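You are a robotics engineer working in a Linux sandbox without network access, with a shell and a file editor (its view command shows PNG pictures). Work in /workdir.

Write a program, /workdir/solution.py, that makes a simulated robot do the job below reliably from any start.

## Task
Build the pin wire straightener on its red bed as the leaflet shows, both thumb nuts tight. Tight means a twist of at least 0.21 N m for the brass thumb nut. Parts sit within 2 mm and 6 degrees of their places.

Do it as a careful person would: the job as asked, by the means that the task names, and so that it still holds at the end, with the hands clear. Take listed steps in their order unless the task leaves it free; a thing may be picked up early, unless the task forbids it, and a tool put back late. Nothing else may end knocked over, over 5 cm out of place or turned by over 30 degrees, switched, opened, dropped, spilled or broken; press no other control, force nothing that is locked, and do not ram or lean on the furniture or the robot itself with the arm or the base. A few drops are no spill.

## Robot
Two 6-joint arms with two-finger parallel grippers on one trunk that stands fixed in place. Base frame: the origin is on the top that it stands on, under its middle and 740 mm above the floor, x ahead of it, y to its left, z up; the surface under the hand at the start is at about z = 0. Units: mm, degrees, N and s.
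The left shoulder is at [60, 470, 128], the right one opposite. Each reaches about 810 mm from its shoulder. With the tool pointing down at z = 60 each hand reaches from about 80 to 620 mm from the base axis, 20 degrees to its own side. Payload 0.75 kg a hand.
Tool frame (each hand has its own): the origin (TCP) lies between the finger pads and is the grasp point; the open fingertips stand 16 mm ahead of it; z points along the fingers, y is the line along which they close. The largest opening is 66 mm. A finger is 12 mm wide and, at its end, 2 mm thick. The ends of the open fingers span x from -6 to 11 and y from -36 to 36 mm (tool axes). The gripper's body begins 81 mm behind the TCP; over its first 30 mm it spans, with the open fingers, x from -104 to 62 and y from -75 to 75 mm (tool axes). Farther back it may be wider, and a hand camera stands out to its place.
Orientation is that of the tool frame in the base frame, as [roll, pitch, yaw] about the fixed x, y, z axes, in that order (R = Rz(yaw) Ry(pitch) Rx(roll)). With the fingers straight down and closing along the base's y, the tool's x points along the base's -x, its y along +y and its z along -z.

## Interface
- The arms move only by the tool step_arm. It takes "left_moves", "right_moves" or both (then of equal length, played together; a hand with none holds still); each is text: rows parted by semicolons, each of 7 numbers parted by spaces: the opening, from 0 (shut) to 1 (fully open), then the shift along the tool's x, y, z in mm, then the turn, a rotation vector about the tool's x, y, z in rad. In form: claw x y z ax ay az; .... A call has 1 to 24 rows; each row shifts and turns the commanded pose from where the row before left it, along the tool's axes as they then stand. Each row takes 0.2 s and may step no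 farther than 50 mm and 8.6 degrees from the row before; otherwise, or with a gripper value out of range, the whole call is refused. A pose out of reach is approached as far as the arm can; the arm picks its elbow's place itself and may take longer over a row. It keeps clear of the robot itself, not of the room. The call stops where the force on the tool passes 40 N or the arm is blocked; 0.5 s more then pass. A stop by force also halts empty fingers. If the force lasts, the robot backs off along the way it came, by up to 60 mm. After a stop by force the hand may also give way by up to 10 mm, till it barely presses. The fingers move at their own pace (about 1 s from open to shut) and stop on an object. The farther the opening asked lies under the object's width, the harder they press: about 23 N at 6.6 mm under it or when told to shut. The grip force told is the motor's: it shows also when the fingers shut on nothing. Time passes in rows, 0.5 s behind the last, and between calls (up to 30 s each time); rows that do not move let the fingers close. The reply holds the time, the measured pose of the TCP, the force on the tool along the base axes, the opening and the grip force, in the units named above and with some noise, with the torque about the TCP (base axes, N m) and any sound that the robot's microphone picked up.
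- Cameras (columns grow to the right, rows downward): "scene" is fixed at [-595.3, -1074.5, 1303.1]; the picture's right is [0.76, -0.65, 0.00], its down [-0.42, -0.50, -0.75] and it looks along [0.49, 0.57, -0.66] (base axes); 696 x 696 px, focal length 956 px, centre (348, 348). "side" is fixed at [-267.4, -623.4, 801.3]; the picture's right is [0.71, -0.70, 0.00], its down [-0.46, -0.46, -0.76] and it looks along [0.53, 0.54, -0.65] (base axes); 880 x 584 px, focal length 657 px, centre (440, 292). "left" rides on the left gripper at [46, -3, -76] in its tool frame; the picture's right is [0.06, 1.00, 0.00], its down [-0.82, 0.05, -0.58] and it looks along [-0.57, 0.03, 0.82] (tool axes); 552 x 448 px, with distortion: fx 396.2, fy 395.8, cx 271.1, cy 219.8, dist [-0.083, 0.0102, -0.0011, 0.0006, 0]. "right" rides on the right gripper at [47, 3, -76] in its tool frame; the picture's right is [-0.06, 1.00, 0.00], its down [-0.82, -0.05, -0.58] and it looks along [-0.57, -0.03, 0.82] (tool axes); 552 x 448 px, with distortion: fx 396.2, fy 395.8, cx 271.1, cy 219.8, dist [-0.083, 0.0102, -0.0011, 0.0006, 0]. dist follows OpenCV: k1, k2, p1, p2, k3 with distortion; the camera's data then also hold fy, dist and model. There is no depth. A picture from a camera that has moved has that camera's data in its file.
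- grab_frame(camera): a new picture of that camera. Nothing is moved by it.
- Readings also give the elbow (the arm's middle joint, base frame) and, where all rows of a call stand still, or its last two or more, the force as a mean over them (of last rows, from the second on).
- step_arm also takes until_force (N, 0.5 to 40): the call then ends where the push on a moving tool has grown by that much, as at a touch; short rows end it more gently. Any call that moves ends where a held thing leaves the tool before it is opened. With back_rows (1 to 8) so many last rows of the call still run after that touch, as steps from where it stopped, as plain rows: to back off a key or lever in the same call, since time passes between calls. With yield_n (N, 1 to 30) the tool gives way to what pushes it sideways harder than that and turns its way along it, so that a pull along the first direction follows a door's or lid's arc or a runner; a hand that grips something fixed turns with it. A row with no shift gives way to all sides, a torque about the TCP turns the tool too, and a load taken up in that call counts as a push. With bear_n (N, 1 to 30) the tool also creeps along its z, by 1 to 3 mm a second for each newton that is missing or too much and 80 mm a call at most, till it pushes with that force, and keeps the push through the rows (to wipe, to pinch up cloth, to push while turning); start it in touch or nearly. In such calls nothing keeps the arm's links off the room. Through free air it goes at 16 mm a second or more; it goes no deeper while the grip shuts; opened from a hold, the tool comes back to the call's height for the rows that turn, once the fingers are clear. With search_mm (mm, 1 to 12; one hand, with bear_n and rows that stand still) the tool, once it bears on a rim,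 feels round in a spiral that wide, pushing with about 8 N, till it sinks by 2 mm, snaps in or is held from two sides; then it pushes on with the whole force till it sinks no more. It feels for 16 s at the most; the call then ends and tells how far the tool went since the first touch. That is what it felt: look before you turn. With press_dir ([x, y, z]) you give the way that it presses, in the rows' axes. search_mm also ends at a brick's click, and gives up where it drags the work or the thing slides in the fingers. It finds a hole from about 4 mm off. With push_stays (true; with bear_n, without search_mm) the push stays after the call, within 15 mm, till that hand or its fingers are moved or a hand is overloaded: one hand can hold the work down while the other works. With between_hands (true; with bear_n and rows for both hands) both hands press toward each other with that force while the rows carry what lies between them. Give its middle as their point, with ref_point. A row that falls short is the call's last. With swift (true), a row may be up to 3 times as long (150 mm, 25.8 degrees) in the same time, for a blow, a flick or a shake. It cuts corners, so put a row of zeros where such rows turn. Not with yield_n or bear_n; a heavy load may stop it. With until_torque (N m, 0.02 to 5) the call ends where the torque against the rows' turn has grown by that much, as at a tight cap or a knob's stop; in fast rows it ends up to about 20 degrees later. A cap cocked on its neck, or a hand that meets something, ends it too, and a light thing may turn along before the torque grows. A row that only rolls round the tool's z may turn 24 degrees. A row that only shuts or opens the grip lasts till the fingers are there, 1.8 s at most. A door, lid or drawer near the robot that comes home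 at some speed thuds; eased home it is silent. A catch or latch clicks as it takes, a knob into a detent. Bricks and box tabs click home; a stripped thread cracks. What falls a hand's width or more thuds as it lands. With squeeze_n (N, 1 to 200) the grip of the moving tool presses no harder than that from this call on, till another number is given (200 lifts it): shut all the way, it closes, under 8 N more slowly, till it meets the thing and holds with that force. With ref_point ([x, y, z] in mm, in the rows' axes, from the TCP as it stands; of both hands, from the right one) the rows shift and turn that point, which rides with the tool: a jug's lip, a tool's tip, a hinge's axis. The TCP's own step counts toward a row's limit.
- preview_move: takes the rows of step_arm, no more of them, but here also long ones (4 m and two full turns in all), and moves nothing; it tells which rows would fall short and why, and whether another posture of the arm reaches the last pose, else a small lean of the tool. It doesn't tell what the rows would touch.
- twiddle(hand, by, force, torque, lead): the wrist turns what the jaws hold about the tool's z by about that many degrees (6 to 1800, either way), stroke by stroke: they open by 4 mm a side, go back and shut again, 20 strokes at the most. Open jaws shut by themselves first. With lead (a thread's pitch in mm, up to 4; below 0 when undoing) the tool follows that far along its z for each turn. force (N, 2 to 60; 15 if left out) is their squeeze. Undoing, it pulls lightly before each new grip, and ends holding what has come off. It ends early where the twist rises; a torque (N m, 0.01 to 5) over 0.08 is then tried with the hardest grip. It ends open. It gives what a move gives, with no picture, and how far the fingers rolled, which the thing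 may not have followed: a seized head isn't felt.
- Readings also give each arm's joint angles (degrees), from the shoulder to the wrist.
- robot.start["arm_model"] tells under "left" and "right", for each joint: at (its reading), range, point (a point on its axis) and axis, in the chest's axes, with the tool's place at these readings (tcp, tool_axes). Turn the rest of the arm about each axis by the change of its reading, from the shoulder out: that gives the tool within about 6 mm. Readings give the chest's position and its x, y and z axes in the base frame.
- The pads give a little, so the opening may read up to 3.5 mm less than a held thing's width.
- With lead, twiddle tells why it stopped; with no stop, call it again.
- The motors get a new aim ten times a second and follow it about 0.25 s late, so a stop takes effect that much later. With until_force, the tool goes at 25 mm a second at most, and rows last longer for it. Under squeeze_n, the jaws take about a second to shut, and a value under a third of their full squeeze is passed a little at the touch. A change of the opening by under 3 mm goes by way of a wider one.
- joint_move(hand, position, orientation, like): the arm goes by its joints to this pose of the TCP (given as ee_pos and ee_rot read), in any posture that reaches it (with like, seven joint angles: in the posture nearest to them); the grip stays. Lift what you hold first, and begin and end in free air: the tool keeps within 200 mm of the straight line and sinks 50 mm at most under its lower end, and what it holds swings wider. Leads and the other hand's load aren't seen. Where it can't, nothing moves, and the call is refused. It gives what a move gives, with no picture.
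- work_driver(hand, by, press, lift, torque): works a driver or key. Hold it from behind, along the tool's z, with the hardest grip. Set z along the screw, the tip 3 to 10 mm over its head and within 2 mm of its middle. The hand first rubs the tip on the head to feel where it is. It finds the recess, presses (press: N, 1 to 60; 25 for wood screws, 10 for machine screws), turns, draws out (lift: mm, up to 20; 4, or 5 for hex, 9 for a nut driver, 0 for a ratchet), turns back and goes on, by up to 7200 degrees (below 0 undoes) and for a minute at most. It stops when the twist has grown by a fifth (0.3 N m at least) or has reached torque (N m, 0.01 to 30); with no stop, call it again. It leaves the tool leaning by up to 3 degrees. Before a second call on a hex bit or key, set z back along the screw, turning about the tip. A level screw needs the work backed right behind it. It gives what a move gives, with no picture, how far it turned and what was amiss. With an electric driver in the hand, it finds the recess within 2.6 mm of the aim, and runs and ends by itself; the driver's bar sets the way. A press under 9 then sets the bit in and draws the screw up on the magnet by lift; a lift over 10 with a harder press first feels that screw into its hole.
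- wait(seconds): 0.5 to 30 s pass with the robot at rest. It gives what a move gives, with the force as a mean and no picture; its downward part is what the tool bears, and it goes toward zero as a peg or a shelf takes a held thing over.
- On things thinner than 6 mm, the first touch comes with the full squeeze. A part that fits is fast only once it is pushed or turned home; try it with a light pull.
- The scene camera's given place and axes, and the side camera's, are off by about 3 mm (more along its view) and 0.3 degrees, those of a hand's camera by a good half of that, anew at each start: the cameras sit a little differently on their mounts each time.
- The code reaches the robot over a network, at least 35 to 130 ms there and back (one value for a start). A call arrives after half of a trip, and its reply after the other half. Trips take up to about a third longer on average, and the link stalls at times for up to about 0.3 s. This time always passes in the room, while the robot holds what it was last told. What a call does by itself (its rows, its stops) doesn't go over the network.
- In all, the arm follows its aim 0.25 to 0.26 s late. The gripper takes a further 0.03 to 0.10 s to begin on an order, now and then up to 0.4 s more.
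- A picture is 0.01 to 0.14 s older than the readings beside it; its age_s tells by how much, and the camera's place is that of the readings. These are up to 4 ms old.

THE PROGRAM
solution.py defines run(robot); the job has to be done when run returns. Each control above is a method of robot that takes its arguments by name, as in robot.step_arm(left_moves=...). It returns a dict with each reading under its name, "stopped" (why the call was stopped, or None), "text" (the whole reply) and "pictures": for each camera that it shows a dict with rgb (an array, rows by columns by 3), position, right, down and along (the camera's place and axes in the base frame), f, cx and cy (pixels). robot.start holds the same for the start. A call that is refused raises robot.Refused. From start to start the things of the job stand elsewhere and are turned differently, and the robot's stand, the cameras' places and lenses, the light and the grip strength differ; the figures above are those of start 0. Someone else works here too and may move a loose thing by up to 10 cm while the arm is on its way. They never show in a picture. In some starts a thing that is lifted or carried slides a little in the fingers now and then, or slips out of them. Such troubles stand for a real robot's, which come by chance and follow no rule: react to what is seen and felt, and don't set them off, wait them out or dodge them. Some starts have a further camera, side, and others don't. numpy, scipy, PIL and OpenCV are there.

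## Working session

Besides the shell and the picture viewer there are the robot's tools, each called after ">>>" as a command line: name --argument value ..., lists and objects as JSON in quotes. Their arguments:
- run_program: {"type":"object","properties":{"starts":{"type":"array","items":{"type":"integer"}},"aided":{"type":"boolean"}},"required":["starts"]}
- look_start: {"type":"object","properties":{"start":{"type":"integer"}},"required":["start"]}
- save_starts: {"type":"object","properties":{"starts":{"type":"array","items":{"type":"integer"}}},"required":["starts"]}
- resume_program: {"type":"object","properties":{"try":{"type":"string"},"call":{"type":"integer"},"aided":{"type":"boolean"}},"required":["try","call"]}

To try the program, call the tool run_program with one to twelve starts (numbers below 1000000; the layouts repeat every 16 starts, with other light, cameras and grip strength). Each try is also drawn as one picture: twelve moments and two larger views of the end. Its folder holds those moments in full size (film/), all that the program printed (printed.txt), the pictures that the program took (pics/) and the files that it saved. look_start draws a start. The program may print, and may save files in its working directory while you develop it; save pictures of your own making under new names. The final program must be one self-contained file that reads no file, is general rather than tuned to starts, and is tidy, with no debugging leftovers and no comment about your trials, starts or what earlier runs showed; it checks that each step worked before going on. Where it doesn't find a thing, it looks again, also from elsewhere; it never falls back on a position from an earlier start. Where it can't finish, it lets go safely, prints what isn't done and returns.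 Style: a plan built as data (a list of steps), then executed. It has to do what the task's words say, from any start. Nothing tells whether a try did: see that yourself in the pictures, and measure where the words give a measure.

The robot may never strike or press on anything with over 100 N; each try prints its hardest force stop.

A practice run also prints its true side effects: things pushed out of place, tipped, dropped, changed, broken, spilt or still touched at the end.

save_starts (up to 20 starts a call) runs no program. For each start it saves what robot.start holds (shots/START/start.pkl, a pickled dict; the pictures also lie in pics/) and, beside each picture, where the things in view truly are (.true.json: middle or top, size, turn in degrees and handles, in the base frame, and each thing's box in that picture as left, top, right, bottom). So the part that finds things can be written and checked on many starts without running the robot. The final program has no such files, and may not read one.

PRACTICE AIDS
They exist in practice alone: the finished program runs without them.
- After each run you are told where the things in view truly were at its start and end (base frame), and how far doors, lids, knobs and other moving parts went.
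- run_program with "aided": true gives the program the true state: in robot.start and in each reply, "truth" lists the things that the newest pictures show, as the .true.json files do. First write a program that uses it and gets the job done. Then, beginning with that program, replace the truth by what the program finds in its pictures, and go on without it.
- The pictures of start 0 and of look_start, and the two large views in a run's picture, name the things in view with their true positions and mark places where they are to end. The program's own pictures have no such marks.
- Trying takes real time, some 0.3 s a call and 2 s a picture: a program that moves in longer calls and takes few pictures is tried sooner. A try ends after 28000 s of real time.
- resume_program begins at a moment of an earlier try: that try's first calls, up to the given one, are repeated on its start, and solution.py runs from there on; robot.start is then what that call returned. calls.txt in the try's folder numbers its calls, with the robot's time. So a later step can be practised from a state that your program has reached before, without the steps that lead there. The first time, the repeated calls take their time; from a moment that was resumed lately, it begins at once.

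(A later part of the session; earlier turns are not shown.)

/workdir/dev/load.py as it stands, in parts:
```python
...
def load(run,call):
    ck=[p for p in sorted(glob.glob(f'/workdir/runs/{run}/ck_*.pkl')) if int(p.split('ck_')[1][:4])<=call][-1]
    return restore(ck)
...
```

```bash
cd /workdir && cat src/50_survey.py
```

```text
# ---------------------------------------------------------------------------------------
# Getting about, and looking around
# ---------------------------------------------------------------------------------------

# Views of the bed for calibration: yaw off the arm's heading, lean, and the camera's distance.
BED_VIEWS = [(0, 5, 290), (40, -5, 250), (-25, -5, 270), (60, 10, 210), (30, 25, 260), (0, 20, 210),
             (-35, 25, 270), (-50, 5, 230), (-20, 10, 190), (15, -8, 195), (25, 5, 340)]
BEST_RAY = np.array([-np.sin(np.radians(25)), 0, np.cos(np.radians(25))])
TRAVEL_GAP = 25.0


class Scout:
    """Moves the arms between places without touching anything, and keeps the bench's map."""

    def __init__(self, robot):
        self.robot = robot
        self.arms = [Arm(robot, hand) for hand in ("left", "right")]
        self.bench = Bench([arm.shoulder for arm in self.arms])
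        self.fixed_cameras = [name for name in ("scene", "side") if name in robot.start["pictures"]]
        self.views, self.sightings, self.spots = [], [], {}

    # Getting about

    def gaps(self, arm, q):
        """How far an arm, with what it holds, keeps from everything at each row of joint angles."""
        points = hand_points(arm.opening, arm.held)
        return np.minimum(clearance(arm, q, points, self.bench.solids(), TRAVEL_GAP),
                          apply(arm.pose_at(q), points)[..., 2].min(axis=1))

    def travel(self, arm, pose):
        """Bring an arm to a pose by the first route that keeps clear, with the other arm out of the way."""
        for other in self.arms:
            if other is not arm and self.in_the_way(other):
                self.swing(other, self.parking(other))
        self.swing(arm, pose)

    def side_ways(self, arm, pose):
        """Ways that bring a load to a pose over the bed from the bed's side rather than across the work."""
        bed = self.bench.bed
        start, end = (apply(inverse(bed), tool[:3, 3]) for tool in (arm.pose, pose))
        lane = np.array([85.0, 165.0])
        if np.all(np.abs(start[:2]) < lane * 0.6) or np.any(np.abs(end[:2]) > lane):
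            return []
        ways = []
        for side in (1, -1) if start[0] > 0 else (-1, 1):
            stops = [np.clip(start[1], -lane[1], lane[1])] * int(side * start[0] < lane[0]) + [end[1]]
            poses = shift(apply(bed, [(side * lane[0], y, end[2]) for y in stops]) - pose[:3, 3]) @ pose
            if side * start[0] > -40 and arm.reaches(poses).all():
                ways.append(list(arm.joints_for(poses)))
        return ways

    def swing(self, arm, pose):
        def raised(q, height):
            tool = arm.pose_at(q)
            return arm.joints_for(shift(UP * max(height - tool[2, 3], 0)) @ tool)

        def tucked(q):
            tool = tool_pose(at_height(arm.shoulder + apply(turn("z", q[0]), [290, 0, 0]), 230), q[0] - q[5])
            return arm.joints_for(tool)

        start, goal = arm.q, arm.joints_for(pose)
        if not np.isfinite(goal).all():
            raise Trouble("a pose is out of reach")
        heavy = arm.held is not None and arm.held.kind is PLATE
        ways = self.side_ways(arm, pose) if arm.held and not heavy else []
        routes = ways + [[raised(start, pose[2, 3])] + way for way in ways]
        routes += [[]] + [[raised(start, height), raised(goal, height)] for height in (130, 180)]
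        routes += [[raised(start, 150), tucked(start), tucked(goal), raised(goal, 150)]]
        best, widest = None, -np.inf
        for route in routes:
            corners = [q for q in [start, *route, goal] if np.isfinite(q).all()]
            path = np.vstack([np.linspace(a, b, 2 + int(np.abs(b - a).max() / 2))
                              for a, b in zip(corners, corners[1:])])
            gaps = self.gaps(arm, path)
            # Near its ends a route may keep as close as they are.
            places = arm.pose_at(path)[:, :3, 3]
            needed = np.minimum.reduce([gaps[end] + 0.15 * norm(places - places[end]) for end in (0, -1)])
            spare = (gaps - np.minimum(needed, TRAVEL_GAP)).min()
            if arm.held:
                # A load is carried no higher than it has to be.
                spare -= 0.15 * max(places[:, 2].max() - max(places[0, 2], places[-1, 2], 130), 0)
            if spare > widest:
                best, widest, narrowest = path, spare, gaps[1:].min() - min(gaps[0], 0)
            if spare > -2:
                break
        LOG("  swing", arm.hand, pose[:3, 3], len(route), round(widest, 1), round(narrowest, 1))
        if narrowest < -1:
            raise Trouble("there is no clear way")
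        stopped = arm.follow(best, 22 if heavy else 40)["stopped"]
        if stopped:
            raise Trouble(f"the arm was {stopped}")

    @staticmethod
    def parking(arm):
        return tool_pose(at_height(arm.shoulder + [240, -30 * arm.side, 0], 260), 0)

    def in_the_way(self, arm):
        return norm(arm.pose[:3, 3] - self.parking(arm)[:3, 3]) > 40

    def park(self):
        for arm in sorted(self.arms, key=lambda arm: -arm.pose[2, 3]):
            if self.in_the_way(arm):
                self.swing(arm, self.parking(arm))

    # Looking around

    def glance(self, arm, pose):
        """The view from a pose, or None if the arm doesn't get there."""
        arm.opening = FULL_OPENING
        try:
            self.travel(arm, pose)
        except Trouble:
            LOG("NO GLANCE", sys.exc_info()[1])
            return None
        return arm.look()

    def look_at(self, arm, target, turned, lean, distance):
        """A view of a target from a clear pose near the wished one (`turned` is off the arm's heading), or None."""
        options = itertools.product((0, -15, 15, -30, 30), (0, 6, 12, 20, 28), (0, 25, 50, 90, 140))
        options = np.array(sorted(options, key=lambda option: np.abs(option) @ [1, 1.5, 0.5]))
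        poses = tool_pose(target, arm.heading_to(target) + turned + options[:, 0], lean + options[:, 1],
                          arm.mount[:3, 3] + BEST_RAY * (distance + options[:, 2:]))
        arm.opening = FULL_OPENING
        for pose in poses[arm.reaches(poses, 6)]:
            if self.gaps(arm, arm.joints_for(pose)[None])[0] >= TRAVEL_GAP:
                return self.glance(arm, pose)
        return None

    def note_overview(self):
        """Rough places of the leaflet and the bed from the fixed cameras."""
        self.views = [View(self.robot.grab_frame(camera=name)["pictures"][name]) for name in self.fixed_cameras]
        self.bench.leaflet = find_leaflet(self.views)
        self.bench.bed = next(iter(bed_candidates(self.views)), None)

    def red_patches(self):
        """Where the bed may be, as the fixed cameras show and then as the hands' cameras do."""
        yield from bed_candidates(self.views)[:2]
        for heading, arm in itertools.product((-60, -20), self.arms):
            place = arm.shoulder + apply(turn("z", heading * arm.side), [260, 0, 200])
            view = self.glance(arm, tool_pose(place, heading * arm.side, 20))
            yield from bed_candidates([view])[:1] if view else []

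    def find_bed(self):
        """Move the arms out of the fixed cameras' view, and try the red patches until one has the bed's holes."""
        self.note_overview()
        self.park()
        self.note_overview()
        for self.bench.bed in self.red_patches():
            self.sightings = []
            nearer_first = sorted(self.arms, key=lambda arm: norm(arm.shoulder - self.bench.bed[:3, 3]))
            if all(map(self.calibrate_arm, nearer_first)):
                for view in self.views:
                    view.update()
                self.bench.leaflet = find_leaflet(self.views)
                return
        raise Trouble("the red bed is not to be seen")

    def calibrate_arm(self, arm):
        """Look at the bare bed's holes from many sides; gives whether they showed often enough."""
        count = 0
        for turned, lean, distance in BED_VIEWS:
            view = self.look_at(arm, at_height(self.bench.bed[:3, 3], BED_TOP), turned * arm.side, lean, distance)
            if view is None:
                continue
            arm.learn_bias(view)
            self.views.append(view)
            pixels = find_holes(view, self.bench.bed, trusted=count >= 3)
            LOG(" bedview", arm.hand, turned, lean, distance, None if pixels is None else np.isfinite(pixels).sum() // 2)
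            if pixels is not None:
                self.sightings.append((view, pixels))
                count += 1
                if count <= 4:
                    self.bench.bed, _ = calibrate(self.arms, self.sightings, self.bench.bed)
        if count < 4:
            return False
        self.bench.bed, misfit = calibrate(self.arms, self.sightings, self.bench.bed)
        arm.tint = table_tint([view for view in self.views if view.arm is arm], self.bench.bed)
        LOG("calib", arm.hand, count, misfit, self.bench.bed[:2, 3], yaw_of(self.bench.bed), arm.errors)
        return misfit < 1

    def note_rings(self, view, middle=None, reach=330):
        """Enter the loose rings that a view shows into the map."""
        # An upturned nut looks much like a spacer, and no nut is handled before the spacers are built.
        small = UPTURNED_NUT if len(self.bench.built(SPACER)) == SPACER.count else SPACER
        close_up = view.arm is not None and middle is not None
        for kind, place, quality in find_rings(view, (ROLLER, NUT, small), middle, reach):
            if not self.bench.in_work_area(place, -50) or self.bench.on_fixture(place):
                continue
            quality *= min(1.0, (300 / norm(place - view.pose[:3, 3])) ** 0.5)
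            overlapping = [part for part in self.bench.parts if part.kind in RINGS and not part.built
                           and norm(part.place[:2] - place[:2]) < 0.42 * (part.kind.width + kind.width)]
            part = min(overlapping, key=lambda part: norm(part.place - place), default=None)
            if part is None:
                self.bench.parts.append(Part(kind, shift(place), quality))
            elif not part.tumbled and (quality >= part.quality - 0.05 or (close_up and part.kind is kind)):
                part.kind, part.pose, part.quality = kind, shift(place), quality

    def is_new(self, view, kind, place):
        """Whether a view shows a place in the work area where the map has no part of this kind."""
        pixel, bench = view.project(place), self.bench
        known = [apply(part.pose, -UP * kind.height * share) for part in bench.parts if part.kind.name == kind.name
                 for share in (0, 0.25, 0.5, 0.75)]
        return (bench.in_work_area(place) and not bench.under_leaflet(place)
                and all(norm(view.on_level(pixel, other[2])[0] - other) > 9 for other in known))

    def look_closer(self, view, place):
        """Two close views of a place from different sides, as far as the arm gets there."""
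        return list(filter(None, [self.look_at(view.arm, place, turned, 0, 180) for turned in (45, -45)]))

    def borne_out(self, view, kind, guesses, fit, needed):
        """The first fit to a view's guesses that further views bear out: those views and the pose, or None."""
        for guess in (guess for guess in guesses if self.is_new(view, kind, guess[:3, 3])):
            pose, support = fit([view], kind, guess)
            LOG("  tumbled?", fit.__name__, pose[:3, 3], pose[:3, 2], support)
            if support > 0.65 and self.is_new(view, kind, pose[:3, 3]):
                views = [view, *self.look_closer(view, pose[:3, 3])]
                pose, support = fit(views, kind, guess)
                LOG("  tumbled!", pose[:3, 3], pose[:3, 2], support, len(views))
                keep_view("tumbled_" + kind.name, views[-1], part=pose)
                if len(views) > 1 and support > needed and self.is_new(view, kind, pose[:3, 3]):
                    return views, pose
        return None

    def note_lying(self, view, kind):
        """Enter an axle that lies on its side, or a ring on its rim."""
        def fit_in_free_room(views, kind, guess):
            middle, support = fit_lying(views, kind, guess)
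            room = min(solid.distance(middle[:3, 3]) for solid in self.bench.solids())
            return middle, support * (room > min(kind.width, kind.barrel) / 2 - 6)

        guesses = find_bars(view) if kind is AXLE else find_patches(view, kind)
        found = self.borne_out(view, kind, guesses, fit_in_free_room, 0.66)
        if found:
            self.bench.parts.append(Part(kind, lying_pose(kind, *found)))

    def note_tilted(self, view, ring):
        """Enter a ring that lies tilted or on top of something."""
        found = self.borne_out(view, ring, find_bores(view, ring), fit_tilted, 0.6)
        if found:
            self.bench.parts.append(Part(ring, found[1]))

    def note_standing(self, view, axle):
        """Enter an axle that stands on its end: back in the rack, on the table or on top of something."""
        spots, rack = find_axle_tops(view, axle.height + RACK_TOP / 2), self.bench.rack
        for slot in apply(rack, at_height(RACK_SLOTS, RACK_FLOOR + axle.height)) if rack is not None else []:
            spots.insert(0, find_axle_top(view, slot, 5))
        for spot in spots:
            if spot is not None and self.is_new(view, axle, spot):
                closer = self.look_closer(view, spot)
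                top = locate_axle_top(view, closer, spot) if len(closer) == 2 else None
                LOG("  standing", spot, top)
                if top is not None and self.is_new(view, axle, top):
                    self.bench.parts.append(Part(axle, shift(top)))
                    return

    def note_strays(self, view, kind):
        """Look in a view for a part that has been dropped, however it has come to rest."""
        for note in (self.note_lying, self.note_standing) if kind is AXLE else (self.note_tilted, self.note_lying):
            if self.missing([kind]):
                note(view, kind)

    def note_pattern(self, view, find, z, pattern, needed):
        """Add a view's spots on a level to those that its arm has seen; gives the pattern's pose if enough shows.

        Where the new spots make up a good part of the pattern, the arm has a look at all of it.
        """
        spots = self.spots.setdefault((view.arm.hand, z), [])
        _, before = match_pattern(np.reshape(spots, (-1, 3)), pattern, 3.5)
        for spot in find(view, z):
            if self.bench.in_work_area(spot):
                spots[:] = [other for other in spots[-60:] if norm(other - spot) > 4] + [spot]
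        pose, count = match_pattern(np.reshape(spots, (-1, 3)), pattern, 3.5)
        if count >= needed:
            return flat_pose(*pose)
        if count > max(before, needed - 3):
            LOG("  partial", z, pose, count)
            whole = self.look_at(view.arm, at_height(pose, z), 0, 0, 290)
            return whole and self.note_pattern(whole, find, z, pattern, needed)
        return None

    def note_rack(self, view):
        bench, top = self.bench, RACK_FLOOR + AXLE.height
        bench.rack = self.note_pattern(view, find_axle_tops, top, RACK_SLOTS, 5)
        if bench.rack is not None:
            bench.parts += [Part(AXLE, shift(place)) for place in apply(bench.rack, at_height(RACK_SLOTS, top))]

    def note_plate(self, view):
        for floor in (STAND_TOP, 0):
            pose = self.note_pattern(view, find_plate_holes, floor + PLATE.height, PLATE_HOLES, 6)
            if pose is not None:
                if floor and self.bench.stand is None:
                    self.bench.stand = pose
                self.bench.parts.append(Part(PLATE, pose @ shift(UP * (floor + PLATE.height))))
                return

    def note_resting_plate(self, views):
        """Enter the plate if it rests above its place, on the studs or the axles."""
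        fits = [(view, *find_face(view, PLATE, self.bench.bed @ shift(UP * z), 0))
                for view in views for z in (59, 64, 69, 74)]
        view, pose, support = max(fits, key=lambda fit: fit[2])
        LOG("  resting", apply(inverse(self.bench.bed), pose[:3, 3]), pose[:3, 2], support)
        if support > 0.5 and has_colour_of(PLATE, view, pose):
            self.bench.parts.append(Part(PLATE, pose))

    def note_view(self, view):
        """Enter what a view shows into the map."""
        if view.arm is None:
            view.tint = table_tint([view], self.bench.bed)
            self.note_rings(view, self.bench.bed[:3, 3], 520)
            return
        self.note_rings(view)
        if self.bench.rack is None and self.missing([AXLE]):
            self.note_rack(view)
        if self.missing([PLATE]):
            self.note_plate(view)

    def missing(self, kinds):
        return [kind for kind in kinds if sum(part.kind.name == kind.name for part in self.bench.parts) < kind.count]

    def search(self, kinds, most, earlier=(), trail=None):
        """Take the views that show most of what is least seen so far, until all parts of these kinds are found.

        A part that has been lost comes with a `trail`: the surroundings of the places on it are searched first.
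        """
        grid = at_height(np.mgrid[20:700:35, -900:900:35].reshape(2, -1).T, max(kind.height for kind in kinds))
        grid = grid[self.bench.in_work_area(grid, 60)]
        grid = grid[np.min([solid.distance(grid) for solid in self.bench.fixtures()], axis=0) > -10]
        options = []
        for arm in self.arms:
            headings, radii, turns, leans = np.mgrid[-105:46:15, 210:520:75, -135:136:45, -15:16:15].reshape(4, -1)
            places = arm.shoulder + radii[:, None] * turn("z", headings * arm.side)[:, :3, 0]
            poses = tool_pose(at_height(places, 235), headings * arm.side + turns, leans)
            poses = poses[arm.reaches(poses, 5)]
            arm.opening = FULL_OPENING
            poses = poses[self.gaps(arm, arm.joints_for(poses)) >= TRAVEL_GAP]
            lens = next(view for view in self.views if view.arm is arm)
            options += zip(itertools.repeat(arm), poses, lens.shows(poses @ arm.camera_in_tool(), grid))
        unseen = np.ones(len(grid))
        for view in earlier:
            if view.arm is not None:
                unseen *= 1 - 0.7 * view.shows(view.pose[None], grid)[0]
        if trail:
            unseen *= 0.03 + np.exp(-(norm(grid[:, None, :2] - np.array(trail)[:, :2]).min(axis=1) / 110) ** 2)
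        for _ in range(most):
            if not self.missing(kinds):
                return
            gains = [(shown @ unseen) * (1.0 if self.in_the_way(arm) else 0.7) for arm, _, shown in options]
            arm, pose, shown = options.pop(int(np.argmax(gains)))
            view = self.glance(arm, pose)
            if view is None:
                continue
            self.views.append(view)
            self.note_view(view)
            for kind in kinds:
                if trail is not None and kind is not PLATE:
                    self.note_strays(view, kind)
            unseen *= 1 - 0.7 * shown
            LOG(" search", arm.hand, pose[:3, 3], round(max(gains), 1), [kind.name for kind in self.missing(kinds)])

    def survey(self):
        for view in reversed(self.views):
            self.note_view(view)
        self.search((AXLE, SPACER, ROLLER, PLATE, NUT), 30, earlier=self.views)
        self.bench.leaflet = find_leaflet(self.views)
```

```bash
cd /workdir && cat src/15_view.py dev/harness.py dev/t_all.py dev/t_awk.py dev/t_inject.py
```

```text
# ---------------------------------------------------------------------------------------
# Pictures
# ---------------------------------------------------------------------------------------

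FINGER_TIP = 16.5


def camera_pose(picture):
    pose = shift(picture["position"])
    axes = np.column_stack([picture["right"], picture["down"], picture["along"]])
    pose[:3, :3] = Rotation.from_matrix(axes).as_matrix()
    return pose


def finger_points(opening, back, end=(-2.5, 9.5)):
    """Points on both fingers' outlines, at these distances behind their tips (tool frame)."""
    back = np.asarray(back, float)
    flare = np.minimum(back, 62)
    low, high = np.minimum(end[0], -2.5 - 0.18 * flare), np.maximum(end[1], 9.5 + 0.3 * flare)
    thick = 2.5 + 0.33 * flare
    points = [np.column_stack([low + across * (high - low), opening / 2 + deep * thick, FINGER_TIP - back])
              for across in np.linspace(0, 1, 4) for deep in (0, 1)]
    return np.array([np.vstack(points) * [1, sign, 1] for sign in (1, -1)])


class View:
    """A picture with its camera.  A hand camera's pose follows its arm's calibration."""

    def __init__(self, picture, arm=None, q=None, opening=None):
        self.picture, self.arm, self.q, self.opening = picture, arm, q, opening
        self.image = cv2.GaussianBlur(picture["rgb"], (0, 0), 0.6)
        self.focal = np.array([picture["f"], picture.get("fy", picture["f"])])
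        self.centre = np.array([picture["cx"], picture["cy"]])
        self.distortion = np.array(picture.get("dist", np.zeros(5)), float)
        self.clear = np.full(self.image.shape[:2], 255, np.uint8)
        self.tint = np.ones(3)  # the table's colour in this camera
        self.update()

    def update(self):
        if self.arm is None:
            self.pose = camera_pose(self.picture)
            return
        self.tool, self.tint = self.arm.pose_at(self.q), self.arm.tint
        self.pose = self.tool @ self.arm.camera_in_tool()
        self.clear[:] = 255
        for finger in finger_points(self.opening, [0, 25, 50, 62]):
            local = apply(inverse(self.arm.camera_in_tool()), finger)
            outline = cv2.convexHull(self.pixels(local).astype(np.int32))
            cv2.fillConvexPoly(self.clear, outline, 0)
            cv2.polylines(self.clear, [outline], True, 0, 7)

    def pixels(self, local):
        """Pixels of points in the camera's frame."""
        xy = local[..., :2] / np.maximum(local[..., 2:], 1.0)
        x, y = np.moveaxis(xy, -1, 0)
        k1, k2, p1, p2, _ = self.distortion
        r2 = np.minimum(x * x + y * y, 2.0)
        skew = np.stack([2 * p1 * x * y + p2 * (r2 + 2 * x * x), p1 * (r2 + 2 * y * y) + 2 * p2 * x * y], axis=-1)
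        return (xy * (1 + k1 * r2 + k2 * r2 * r2)[..., None] + np.clip(skew, -0.01, 0.01)) * self.focal + self.centre

    def project(self, points):
        return self.pixels((points - self.pose[:3, 3]) @ self.pose[:3, :3])

    def on_level(self, pixels, z):
        """Where the rays of pixels meet the height z."""
        flat = (np.reshape(pixels, (-1, 1, 2)) - self.centre) / self.focal
        flat = cv2.undistortPoints(flat, np.eye(3), self.distortion).reshape(-1, 2)
        rays = at_height(flat, 1) @ self.pose[:3, :3].T
        return self.pose[:3, 3] + rays * ((z - self.pose[2, 3]) / np.minimum(rays[:, 2:], -1e-3))

    def sample(self, pixels, image=None):
        """Colours at pixels, and whether each is in the picture and clear of the fingers."""
        image = self.image.astype(np.float32) if image is None else image
        shape = np.shape(pixels)[:-1]
        grid = np.clip(np.reshape(pixels, (shape[0], -1, 2)), -9, 9999).astype(np.float32)
        colours = cv2.remap(image, grid, None, cv2.INTER_LINEAR)
        seen = cv2.remap(self.clear, grid, None, cv2.INTER_LINEAR) == 255
        return colours.reshape(shape + image.shape[2:]), seen.reshape(shape)

    def shows(self, poses, points):
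        """How well this camera would show each point from each of some poses, from 0 to 1."""
        local = apply(inverse(poses), points)
        _, seen = self.sample(self.pixels(local), self.clear)
        return seen * (local[..., 2] > 50) * np.clip((520 - norm(local)) / 170, 0, 1)

    def colours(self, points):
        return self.sample(self.project(points))

    def tones(self, points):
        """Like colours, as logarithms of their shares of the table's."""
        colours, seen = self.colours(points)
        return np.log((colours + 6) / self.tint), seen


def is_red(colours):
    red, green, blue = np.moveaxis(colours.astype(np.float32), -1, 0)
    return (red > 1.75 * green) & (red > 1.75 * blue) & (red > 35)


def table_tint(views, bed):
    """The colour that the table around the bed has in some views of one camera."""
    grid = apply(bed, at_height(np.mgrid[-200:160:10, -250:251:10].reshape(2, -1).T, 0))
    samples = [view.colours(grid) for view in views]
    colours = np.vstack([colours[seen & ~is_red(colours)] + 1 for colours, seen in samples])
    return np.median(colours / colours[:, 1:2], axis=0) if len(colours) else np.ones(3)


def circle(radius, z=0.0, count=48):
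    """An outline: points on a level circle, and a second point just beyond each."""
    angles = np.linspace(0, 2 * np.pi, count, endpoint=False) + np.array([[0], [0.01]])
    return np.stack([radius * np.cos(angles), radius * np.sin(angles), np.full_like(angles, z)], axis=-1)


def find_edges(view, outline, reach):
    """The strongest edge within `reach` pixels across each point of an outline."""
    pixels, beyond = view.project(outline)
    normals = (beyond - pixels)[:, ::-1] * [1, -1]
    normals /= norm(normals)[:, None] + 1e-12
    offsets = np.arange(-reach - 1, reach + 1.01, 0.5)
    colours, seen = view.sample(pixels[:, None] + offsets[:, None] * normals[:, None])
    slope = norm(colours[:, 2:] - colours[:, :-2])
    peak, rows = slope[:, 1:-1].argmax(axis=1) + 1, np.arange(len(pixels))
    before, top, after = (slope[rows, peak + i] for i in (-1, 0, 1))
    offset = offsets[peak + 1] + 0.25 * (before - after) / np.minimum(before - 2 * top + after, -1e-6)
    seen = seen.all(axis=1)
    return pixels + offset[:, None] * normals, normals, seen & (top > 3) & (top >= np.maximum(before, after)), seen


def fit_outline(views, outline_at, guess, spread, reaches=(5, 3, 2)):
    """Fit the parameters of an outline to the edges in some views.

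    Gives the parameters and the share of the visible outline that lies on an edge.
    """
    guess = best = np.array(guess, float)
    for reach in reaches:
        edges = [find_edges(view, outline_at(best), reach) for view in views]

        def misses(values):
            points = outline_at(values)[0]
            return np.concatenate([((view.project(points) - pixels) * normals).sum(axis=1)[found]
                                   for view, (pixels, normals, found, _) in zip(views, edges)])

        for _ in range(3):
            miss = misses(best)
            slopes = np.column_stack([(misses(best + step) - miss) / 1e-3 for step in np.diag(spread) * 1e-3])
            weights = 1 / (1 + (miss / (0.25 * reach)) ** 2) ** 2
            hessian = (slopes.T * weights) @ slopes + np.eye(len(best))
            best = best - spread * np.linalg.solve(hessian, slopes.T @ (weights * miss) + (best - guess) / spread)
    visible = sum(seen.sum() for *_, seen in edges)
    scale = views[0].focal[0] / norm(outline_at(best)[0].mean(axis=0) - views[0].pose[:3, 3])
    return best, (np.abs(misses(best)) < max(0.9, 0.45 * scale)).sum() / max(visible, 0.4 * len(edges[0][3]))



# ---- dev harness
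import pickle,time,os,traceback,sys
np.set_printoptions(precision=2,suppress=True,linewidth=190)
_out=None; _R=None
def LOG(*a):
    global _out
    if _out is None: _out=open('out.txt','w')
    print(f'[{_R.n} {_R.t:.0f}]' if _R else '',*[round(float(x),2) if isinstance(x,(float,np.floating)) else x for x in a],file=_out,flush=True)
class Proxy:
    def __init__(s,r,n=0): s.r=r; s.n=n; s.t=0; s.start=r.start; s.Refused=r.Refused; s.pics=0; s._tr=s.truth=None
    def __getattr__(s,k):
        f=getattr(s.r,k)
        def g(**kw):
            rep=f(**kw); s.n+=1; s.t=rep.get('time',s.t); s.truth=rep.get('truth') if rep.get('pictures') else getattr(s,'_tr',None); s._tr=s.truth
            if k not in('step_arm','grab_frame') or rep.get('stopped') or len(kw)>1: LOG('    >',k,{a:b for a,b in kw.items() if 'moves' not in a},'::',rep['text'].split('\n')[0][:300] if not rep.get('stopped') else rep['stopped'])
            for l in rep['text'].split('\n'):
                if any(w in l for w in('sound','heard','microphone','thud','click','crack')): LOG('    SOUND',l[:200],[k for k in rep if 'sound' in k or 'hear' in k])
            return rep
        return g
def keep(name,obj):
    pickle.dump(obj,open(name+'.pkl','wb'))
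def keep_view(tag,v,**extra):
    keep(f'view_{_R.n:04d}_{tag}',dict(picture=v.picture,hand=v.arm.hand,q=v.q,opening=v.opening,errors=v.arm.errors,mount=v.arm.mount,tint=v.arm.tint,shoulder=v.arm.shoulder,links=v.arm.links,truth=_R.truth,**extra))
def checkpoint(b,tag):
    rob=b.robot; b.robot=None
    for a in b.arms: a.robot=None
    views,si=b.views,b.sightings; b.views=[next(v for v in views if v.arm is a) for a in b.arms]; b.sightings=[]
    def cv(o):
        if isinstance(o,Kind): return ('K',o.name)
    class Pk(pickle.Pickler):
        def persistent_id(s,o): return ('K','up' if o is UPTURNED_NUT else o.name) if isinstance(o,Kind) else ('C',o.__name__) if isinstance(o,type) and o.__name__ in globals() and globals()[o.__name__] is o and o.__name__!='Rotation' else None
    Pk(open(f'ck_{_R.n:04d}_{tag}.pkl','wb')).dump(b); b.robot=rob; b.views,b.sightings=views,si
    for a in b.arms: a.robot=rob
def restore(path,robot=None):
    class Up(pickle.Unpickler):
        def persistent_load(s,i): return globals()[i[1].replace('Builder','Fitter')] if i[0]=='C' else UPTURNED_NUT if i[1]=='up' else next(k for k in(AXLE,PLATE)+RINGS if k.name==i[1])
    b=Up(open(path,'rb')).load(); b.robot=robot
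    for a in b.arms:
        a.robot=robot
        if not hasattr(a,'tint'): a.tint=np.array([1.22,1,.77])
    return b

_T=[]
def TRACE(a,before,aim):
    if _R: _T.append(dict(n=_R.n,t=_R.t,hand=a.hand,q0=before,aim=aim,q=a.q,lag=a.lag,F=a.reply[a.hand+'_contact_force'],M=a.reply[a.hand+'_ft_torque'],w=a.width,held=a.held and a.held.kind.name,j=a.reply[a.hand+'_joint angles']))
_run=run
def run(robot):
    global _R
    _R=robot=Proxy(robot); do=Fitter.do; sv=Fitter.survey; plan=make_plan()
    def do2(b,step):
        do(b,step); checkpoint(b,f'step{plan.index(step)}')
    def sv2(b):
        sv(b); checkpoint(b,'survey')
        for p in b.bench.parts: LOG(p.kind.name,p.place,p.quality)
    Fitter.do,Fitter.survey=do2,sv2
    import builtins
    globals()['print']=lambda *a,**k: builtins.print(*a,**k) if k else builtins.print(str(a[0])[:160])
    try: _run(robot); LOG('END')
    except Exception: print('crash'); LOG(traceback.format_exc())
    finally: keep('trace',_T)
# dev only: set parts into awkward poses, forget them, and let the program recover
_k=int(os.getcwd().split('start')[-1]); _rng=np.random.default_rng(_k); _put=Fitter.put; _done=set()
def _move(b,part,goals,most=90):
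    for g in goals:
        st,c=plan_transfer(b.arms,b.bench,part,g,LIFT)
        if c<most:
            b.take(part,st[0]); b.set_down(st[1],g); return b.bench.parts[-1]
    raise Trouble('dev: no set-up')
def _near(b,kind): return min(b.bench.loose(kind),key=lambda p:norm(p.place-b.bench.bed[:3,3]))
def _stand(b,where):
    B=b.bench; u=_rng.uniform
    G=[{'rack':B.rack@shift([u(-12,12),_rng.choice([-63,-21,21,63])+u(-4,4),78]),'bed':B.bed@shift([_rng.choice([-22,22]),u(70,80)*_rng.choice([-1,1]),72]),
        'table':free_spots(B,AXLE,B.bed[:3,3]+[0,150,0])[int(_rng.integers(8))]}[where] for _ in range(8)]
    return _move(b,_near(b,AXLE),G)
def _wall(b,where):
    B=b.bench; u=_rng.uniform; p=_move(b,_near(b,AXLE),free_spots(B,AXLE,B.bed[:3,3]+[0,180,0],lying=True)[:30],60)
    G=[{'bed':B.bed@shift([_rng.choice([-54,54]),u(-90,90),5]),'rack':B.rack@shift([-27,u(-80,40),5]),'leaflet':B.leaflet@shift([-10,u(-120,160),5])}[where]
       @turn('z',_rng.choice([90,-90]))@turn('y',-90)@shift(UP*26) for _ in range(10)]
    return _move(b,p,G,160)
def _rim(b,kind):
    B=b.bench; part=_near(b,kind); arm=min(b.arms,key=lambda a:norm(a.shoulder-part.place)); held=held_pose(part,-40)
    st=min((best_stance(a,held,part,B.solids(without=part),0) for a in b.arms),key=lambda s:s.cost); arm=st.arm
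    for spot in free_spots(B,kind,(part.place+B.bed[:3,3])/2)[:25]:
        g=shift(at_height(spot[:3,3],kind.width/2))@turn('z',_rng.uniform(0,360))@turn('y',-90)@shift(UP*kind.barrel/2)
        lv=best_stance(arm,held,Part(kind,g),B.solids(without=part),LIFT)
        if lv.cost<40 and st.cost<90:
            b.take(part,st); b.set_down(lv,g); return B.parts[-1]
    raise Trouble('dev: no set-up')
_c=lambda *a:a[int(_rng.integers(len(a)))]
_set={0:(_stand,'rack'),1:(_wall,'bed'),2:(_wall,_c('leaflet','rack')),3:(_stand,_c('bed','table'))} if _k%2 else {_c(5,7,9):(_rim,SPACER),_c(10,11):(_rim,ROLLER),_c(13,14):(_rim,ROLLER),_c(16,18):(_rim,NUT)}
def _put2(b,step):
    i=make_plan().index(step)
    if i in _set and i not in _done:
        _done.add(i); fn,arg=_set[i]; LOG('SETUP',fn.__name__,getattr(arg,'name',arg))
        p=fn(b,arg); b.bench.parts.remove(p); b.trail=[p.place]; b.shunned=[]; LOG('INJECT',p.kind.name,p.place,p.pose[:3,2]); raise Trouble('dev: forgotten')
    return _put(b,step)
Fitter.put=_put2
# dev only: drop the held part at a random row of a carry
_k=int(os.getcwd().split('start')[-1]); _rng=np.random.default_rng(_k); _armed=[False]
_steps=set(_rng.choice(5,3,replace=False)) if _k%3==0 else set(_rng.choice(range(5,10),2,replace=False))|set(_rng.choice(range(10,15),2,replace=False))|{16+2*int(_rng.integers(2))}
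_send=Arm.send; _do=Fitter.do; _swing=Scout.swing; _in=[False]
def _do2(b,step):
    _armed[0]=make_plan().index(step) in _steps; return _do(b,step)
def _swing2(b,arm,pose):
    _in[0]=True
    try: return _swing(b,arm,pose)
    finally: _in[0]=False
def _send2(a,aims,**o):
    if not(_armed[0] and _in[0] and a.held and len(aims)>=5): return _send(a,aims,**o)
    _armed[0]=False; aims=np.array(aims)[:24]; k=int(_rng.integers(0,max(1,int(len(aims)*0.7)-1))); part=aims[:k+4]
    (key,text),=a._rows(part).items(); rows=[r.split() for r in text.split(';')]
    for r in rows[k:]: r[0]=str((a.held.kind.width+14)/66)
    a._take_reply(a.robot.step_arm(**{key:';'.join(map(' '.join,rows))}),part); a.set_opening(0); a.rest(2)
    LOG('INJECT',a.held.kind.name,k,len(aims),a.pose[:3,3],a.width); a.reply['stopped']='injected'; return a.reply
Arm.send,Fitter.do,Scout.swing=_send2,_do2,_swing2
```

```bash
cd /workdir && grep -n "" runs/025_start82/out.txt | awk -F'[][]' '{split($2,a," "); if (a[1]>=1290 && a[1]<=1375) print}' | cut -c1-220; python3 - <<'E'
import pickle,numpy as np
np.set_printoptions(precision=2,suppress=True,linewidth=200)
T=pickle.load(open('runs/025_start82/trace.pkl','rb'))
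for t in T:
    if 1300<=t['n']<=1352: print(t['n'],round(t['t'],1),t['hand'],t['q'],t['aim']-t['q'],t['F'],t['M'],t['w'])
E
```

```text
1081:[1292 1613]   nut 56.22 0.94 0.43
1082:[1293 1617]    centre 1.63 -1.33 0.6
1083:[1294 1617]    centre 0.6 -1.05 -1.2
1084:[1297 1623]     > step_arm {'until_torque': 0.15} :: time: 1623.3
1085:[1297 1623]   stroke -158.27 154.5 False -0.01 [2.3, -2.5, -6.5] 26.6
1086:[1300 1625]   nut 55.35 0.96 0.57
1087:[1301 1629]    centre 0.33 1.69 -2.1
1088:[1304 1635]     > step_arm {'until_torque': 0.15} :: time: 1635.0
1089:[1304 1635]   stroke -154.54 154.48 False 0.06 [1.9, -1.7, -2.8] 27.0
1090:[1307 1637]   nut 54.34 0.95 0.41
1091:[1308 1641]    centre 1.01 3.61 -0.9
1092:[1309 1642]    centre 1.18 3.12 0.5
1093:[1310 1642]    centre 0.2 -0.76 1.5
1094:[1313 1649]     > step_arm {'until_torque': 0.15} :: time: 1648.7
1095:[1313 1649]   stroke -158.14 154.01 False 0.05 [-0.6, 0.6, 0.8] 26.3
1096:[1316 1651]   nut 52.74 0.91 0.35
1097:[1317 1654]    centre 1.7 -1.55 0.8
1098:[1318 1655]    centre 0.43 -0.48 -1.3
1099:[1321 1659]     > step_arm {'until_torque': 0.15} :: stopped in row 5 (left hand): the torque grew by the amount asked; the commanded pose is now the measured one
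1100:[1321 1659]   stroke -158.34 -96.52 True -0.2 [1.4, -2.6, 0.3] 23.8
1101:[1330 1669]     > step_arm {} :: stopped in row 2 (left hand): the held thing left the tool; the commanded pose is now the measured one
1102:[1343 1682]    tighten -54.76 [-0.07 -0.03  0.03  0.07  0.17  0.28  0.22  0.08 -0.02 -0.02 -0.02 -0.01 -0.02  0.02 -0.04  0.03  0.02 -0.03 -0.02 -0.02  0.04  0.01] 21.6
1103:[1346 1684]   nut 54.29 0.92 0.35
1104:[1347 1686]    centre 27.7 0.61 -8.8
1105:[1348 1687]    centre 26.98 0.89 -3.1
1106:[1349 1688]     > step_arm {} :: stopped in row 1 (left hand): the force on the tool passed its limit at 46 N (the readings are from after the stop); the commanded pose is now the measured one
1107:[1351 1691] TROUBLE the fingers did not close on the thumb nut
1108:[1351 1691]   swing left [325.6  156.61 115.  ] 2 -0.1 3.5
1109:[1354 1693]   nut 52.77 0.74 0.65
1110:[1354 1693]    centre 0.98 30.03 1.2
1111:[1355 1694]    centre 1.46 17.23 0.4
1112:[1356 1695]    centre 0.73 9.98 1.3
1113:[1357 1696]    centre 0.9 4.49 1.3
1114:[1358 1697]    centre 0.6 -0.09 1.0
1115:[1361 1700]     > step_arm {'until_torque': 0.15} :: stopped in row 2 (left hand): the torque grew by the amount asked; the commanded pose is now the measured one
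1116:[1361 1700]   stroke -158.15 -151.9 True -0.12 [-0.1, 0.4, -0.9] 26.4
1117:[1366 1705]    tighten -145.96 [0.03 0.25 0.38 0.41 0.38] 26.7
1118:[1369 1708]   nut 53.2 0.91 0.72
1119:[1370 1710]   swing left [300.  440.1 260. ] 0 0.0 25.0
1120:[1371 1714] END
1301 1629.0 left [ -50.26   26.67   87.5     1.93   64.87 -154.47] [ 0.1  -1.   -0.13 -0.09 -0.31 -0.34] [-0.1, -0.8, -2.1] [-0.09, -0.06, 0.01] 44.0
1302 1630.2 left [ -50.19   26.65   87.51    1.79   64.84 -154.54] [ 0.02 -0.98 -0.14  0.06 -0.22 -0.13] [1.7, -2.2, 0.3] [0.02, 0.26, 0.07] 27.0
1303 1631.2 left [ -50.19   26.65   87.51    1.79   64.84 -154.54] [ 0.02 -0.98 -0.14  0.06 -0.22 -0.13] [2.0, -3.1, -0.8] [0.05, 0.24, 0.04] 27.0
1304 1635.0 left [-50.18  26.69  87.55   1.75  64.74 154.48] [ 0.01 -1.02 -0.18  0.1  -0.12  0.39] [1.9, -1.7, -2.8] [-0.02, 0.09, 0.06] 27.0
1305 1636.0 left [-50.18  26.67  87.54   1.74  64.99 154.88] [ 0.01 -1.   -0.17  0.1  -0.37 -0.2 ] [-0.9, 1.2, -1.7] [-0.08, -0.04, -0.01] 43.9
1306 1636.9 left [-50.18  26.67  87.47   1.74  65.05 154.89] [ 0.01 -1.   -0.11  0.1  -0.31 -0.2 ] [0.1, -0.5, -1.9] [-0.06, -0.04, -0.01] 43.9
1308 1640.8 left [ -50.18   26.63   87.37    1.84   64.86 -154.65] [ 0.02 -0.96 -0.01  0.01 -0.06 -0.55] [0.3, -0.3, -0.9] [-0.04, -0.08, 0.04] 43.9
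1309 1641.6 left [ -50.19   26.7    87.37    1.73   64.75 -158.12] [-0.1   0.02  0.52  0.05 -0.24 -0.28] [0.1, 0.6, 0.5] [0.05, 0.02, -0.03] 43.9
1310 1642.4 left [ -50.18   27.06   87.64    1.7    64.56 -158.1 ] [-0.19  0.07  0.49  0.22 -0.19 -0.3 ] [0.0, -1.8, 1.5] [0.06, 0.02, -0.01] 43.9
1311 1643.9 left [ -50.15   27.11   87.67    1.84   64.54 -158.14] [-0.17  0.2   0.52  0.06 -0.16 -0.16] [0.9, -0.1, 5.0] [-0.03, 0.19, -0.01] 26.3
1312 1644.9 left [ -50.15   27.11   87.67    1.84   64.54 -158.14] [-0.15  0.2   0.52  0.06 -0.16 -0.16] [0.2, 0.2, 5.0] [-0.09, 0.16, 0.02] 26.3
1313 1648.7 left [-50.27  27.11  87.85   1.87  64.29 154.01] [-0.03  0.19  0.34  0.03  0.09  0.82] [-0.6, 0.6, 0.8] [-0.28, 0.06, 0.05] 26.3
1314 1649.7 left [-50.28  27.14  87.84   1.96  64.32 154.17] [-0.03  0.17  0.36 -0.07  0.06  0.05] [0.3, 0.7, 0.4] [0.01, 0.03, 0.03] 44.3
1315 1650.6 left [-50.28  27.12  87.88   1.96  64.29 154.16] [-0.03  0.18  0.31 -0.07  0.09  0.05] [0.6, 0.9, 1.6] [0.03, 0.02, 0.0] 44.3
1317 1654.4 left [ -50.32   27.2    87.92    1.73   64.44 -154.16] [ 0.01  0.1   0.27  0.16 -0.06 -0.79] [-0.1, 0.1, 0.8] [0.05, 0.05, 0.05] 44.3
1318 1655.4 left [ -50.3    27.21   87.68    1.91   64.3  -158.32] [ 0.11 -0.79 -0.19  0.07 -0.11 -0.08] [-0.1, 1.0, -1.3] [-0.06, -0.04, 0.01] 44.3
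1319 1656.6 left [ -50.32   27.2    87.47    1.92   64.3  -158.34] [ 0.13 -0.78 -0.39  0.06 -0.11 -0.17] [0.0, -0.2, -3.8] [-0.16, -0.02, -0.02] 26.8
1320 1657.7 left [ -50.32   27.2    87.47    1.92   64.3  -158.34] [ 0.13 -0.78 -0.39  0.06 -0.11 -0.17] [-0.1, 0.0, -2.8] [-0.16, -0.08, -0.04] 26.8
1321 1659.2 left [-51.27  27.24  87.48   1.32  64.5  -96.52] [  1.09  -0.82  -0.4    0.66  -0.31 251.35] [1.4, -2.6, 0.3] [0.22, 0.26, -0.2] 23.8
1322 1660.3 left [-51.29  27.22  87.52   1.31  64.48 -96.04] [ 0.17 -0.79 -0.44  0.21 -0.23  1.72] [-3.3, 0.4, 0.2] [-0.13, -0.03, -0.07] 23.4
1323 1661.3 left [-51.32  27.22  87.5    1.27  64.67 -94.35] [ 0.18 -0.79 -0.42  0.24 -0.41  0.51] [-2.1, -1.1, -0.9] [-0.18, -0.11, -0.03] 23.5
1324 1662.3 left [-51.44  27.27  87.5    1.35  64.67 -92.3 ] [ 0.27 -0.85 -0.42  0.12 -0.26  0.15] [-3.1, 0.4, 4.7] [0.12, -0.02, 0.03] 23.0
1325 1663.3 left [-51.47  27.21  87.59   1.33  64.61 -90.83] [ 0.19 -0.78 -0.51  0.13 -0.19  0.73] [-3.3, -1.0, 4.0] [-0.05, 0.05, 0.07] 23.0
1326 1664.3 left [-51.47  27.14  87.63   1.2   64.7  -88.88] [ 0.15 -0.72 -0.54  0.27 -0.28  0.24] [-3.5, 0.8, 5.8] [0.18, -0.01, 0.17] 22.6
1327 1665.3 left [-51.49  27.11  87.67   1.19  64.67 -87.99] [ 0.17 -0.69 -0.59  0.21 -0.22  1.31] [-4.1, -1.5, 4.6] [0.09, 0.01, 0.28] 22.6
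1328 1666.4 left [-51.52  27.13  87.67   1.18  64.81 -85.42] [ 0.18 -0.71 -0.59  0.21 -0.36 -0.37] [-5.8, 2.0, 4.3] [-0.02, 0.0, 0.22] 22.3
1329 1667.4 left [-51.57  27.12  87.68   1.19  64.96 -83.17] [ 0.19 -0.7  -0.6   0.19 -0.4  -0.05] [-6.0, 1.3, 0.3] [-0.12, -0.07, 0.08] 21.6
1330 1668.6 left [-52.28  27.12  87.72   0.34  65.21 -80.43] [ 0.87 -0.7  -0.63  1.04 -0.5  -0.54] [-0.1, -0.7, 0.3] [0.05, -0.01, -0.02] 0.0
1331 1669.7 left [-52.3   27.12  87.72   0.35  65.2  -78.65] [ 0.17 -0.69 -0.6   0.2  -0.24  0.42] [-0.1, -1.3, 1.7] [0.1, 0.02, -0.02] 0.0
1332 1670.7 left [-52.32  27.11  87.76   0.35  65.16 -76.76] [ 0.16 -0.68 -0.63  0.2  -0.2   0.31] [-0.5, 0.7, 0.8] [-0.01, -0.01, -0.02] 0.0
1333 1671.7 left [-52.3   27.11  87.75   0.24  65.18 -74.6 ] [ 0.13 -0.69 -0.6   0.3  -0.22  0.04] [-0.2, -0.3, 0.8] [0.02, -0.05, -0.01] 0.0
1334 1672.7 left [-52.32  27.1   87.81   0.24  65.13 -72.72] [ 0.16 -0.68 -0.65  0.2  -0.16  0.32] [0.2, -0.7, 1.2] [0.01, -0.06, -0.02] 0.0
1335 1673.8 left [-52.39  27.06  87.88   0.35  65.06 -70.64] [ 0.22 -0.63 -0.67  0.09 -0.1   0.11] [-0.7, -0.1, 0.5] [0.0, 0.0, 0.02] 0.0
1336 1674.8 left [-52.36  27.07  87.85   0.25  65.1  -68.57] [ 0.12 -0.65 -0.57  0.2  -0.13  0.13] [-0.8, 2.2, -0.5] [-0.03, -0.06, -0.04] 0.0
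1337 1675.8 left [-52.39  27.09  87.83   0.25  65.1  -66.9 ] [ 0.15 -0.66 -0.55  0.2  -0.13  0.53] [-0.8, 1.5, 0.0] [-0.01, 0.0, 0.03] 0.0
1338 1676.8 left [-52.37  27.11  87.8    0.15  65.14 -64.53] [ 0.13 -0.69 -0.52  0.29 -0.18 -0.17] [-1.8, 0.1, -1.4] [0.02, -0.03, 0.02] 0.0
1339 1677.8 left [-52.46  27.08  87.76   0.3   65.25 -62.68] [ 0.21 -0.66 -0.48  0.05 -0.29  0.35] [0.2, -1.9, -0.6] [0.07, 0.01, -0.03] 0.0
1340 1678.8 left [-52.46  27.07  87.76   0.3   65.24 -60.98] [ 0.15 -0.65 -0.49  0.05 -0.24  0.5 ] [-1.0, 0.9, -0.2] [-0.01, -0.03, -0.02] 0.0
1341 1679.8 left [-52.48  27.07  87.77   0.3   65.23 -58.91] [ 0.17 -0.65 -0.49  0.04 -0.23  0.12] [0.2, -0.9, 1.8] [0.09, 0.03, -0.02] 0.0
1342 1680.9 left [-52.45  27.09  87.74   0.21  65.28 -56.84] [ 0.12 -0.66 -0.47  0.13 -0.28  0.13] [2.1, -2.9, 0.9] [0.04, 0.02, 0.04] 0.0
1343 1681.9 left [-52.46  27.08  87.77   0.22  65.25 -54.76] [ 0.13 -0.66 -0.5   0.13 -0.22  0.11] [0.3, -0.8, 0.4] [0.06, -0.02, 0.01] 0.0
1344 1683.3 left [-52.54  27.05  87.82   0.31  65.18 -54.57] [ 0.21 -0.63 -0.54  0.04 -0.14  0.02] [0.5, -1.1, 0.0] [-0.07, 0.01, -0.01] 44.3
1345 1684.2 left [-52.53  27.06  87.8    0.31  65.18 -54.56] [ 0.14 -0.64 -0.52  0.04 -0.15  0.01] [-0.3, 0.2, 1.1] [-0.06, -0.01, 0.01] 44.3
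1347 1686.0 left [ -53.23   27.12   87.28    0.17   63.58 -151.42] [ 0.84 -0.69 -0.01  0.18  1.45 -3.57] [10.7, -15.8, -8.8] [-0.16, 0.2, -0.48] 46.0
1348 1686.8 left [ -53.2    27.05   87.32    0.33   63.48 -154.36] [ 1.57 -0.85  0.47  0.82  0.8  -0.55] [9.6, -24.0, -3.1] [-0.22, 0.01, -0.62] 45.0
1349 1687.8 left [ -52.48   27.06   86.99    0.7    62.43 -154.44] [-0.57 -0.86  0.8  -0.17  1.3  -0.13] [-0.3, -1.2, -0.6] [-0.04, -0.11, -0.03] 23.9
1350 1689.2 left [ -52.5    27.05   87.06    0.5    62.45 -154.36] [-0.13 -0.85  0.48  0.03  0.22 -0.2 ] [-0.2, -1.2, 1.0] [-0.06, -0.06, -0.03] 0.0
1351 1690.6 left [ -52.58   27.02   87.11    0.54   62.51 -154.26] [-0.05 -0.82  0.42 -0.01  0.17 -0.3 ] [2.4, -1.9, 0.6] [0.09, 0.01, 0.0] 44.0
1352 1692.3 left [ -50.21   25.77   83.43    2.1    71.19 -158.38] [ 0.13 -1.14  0.74 -0.09 -0.23 -0.02] [2.2, -2.2, -0.1] [0.06, 0.07, -0.02] 44.0
```

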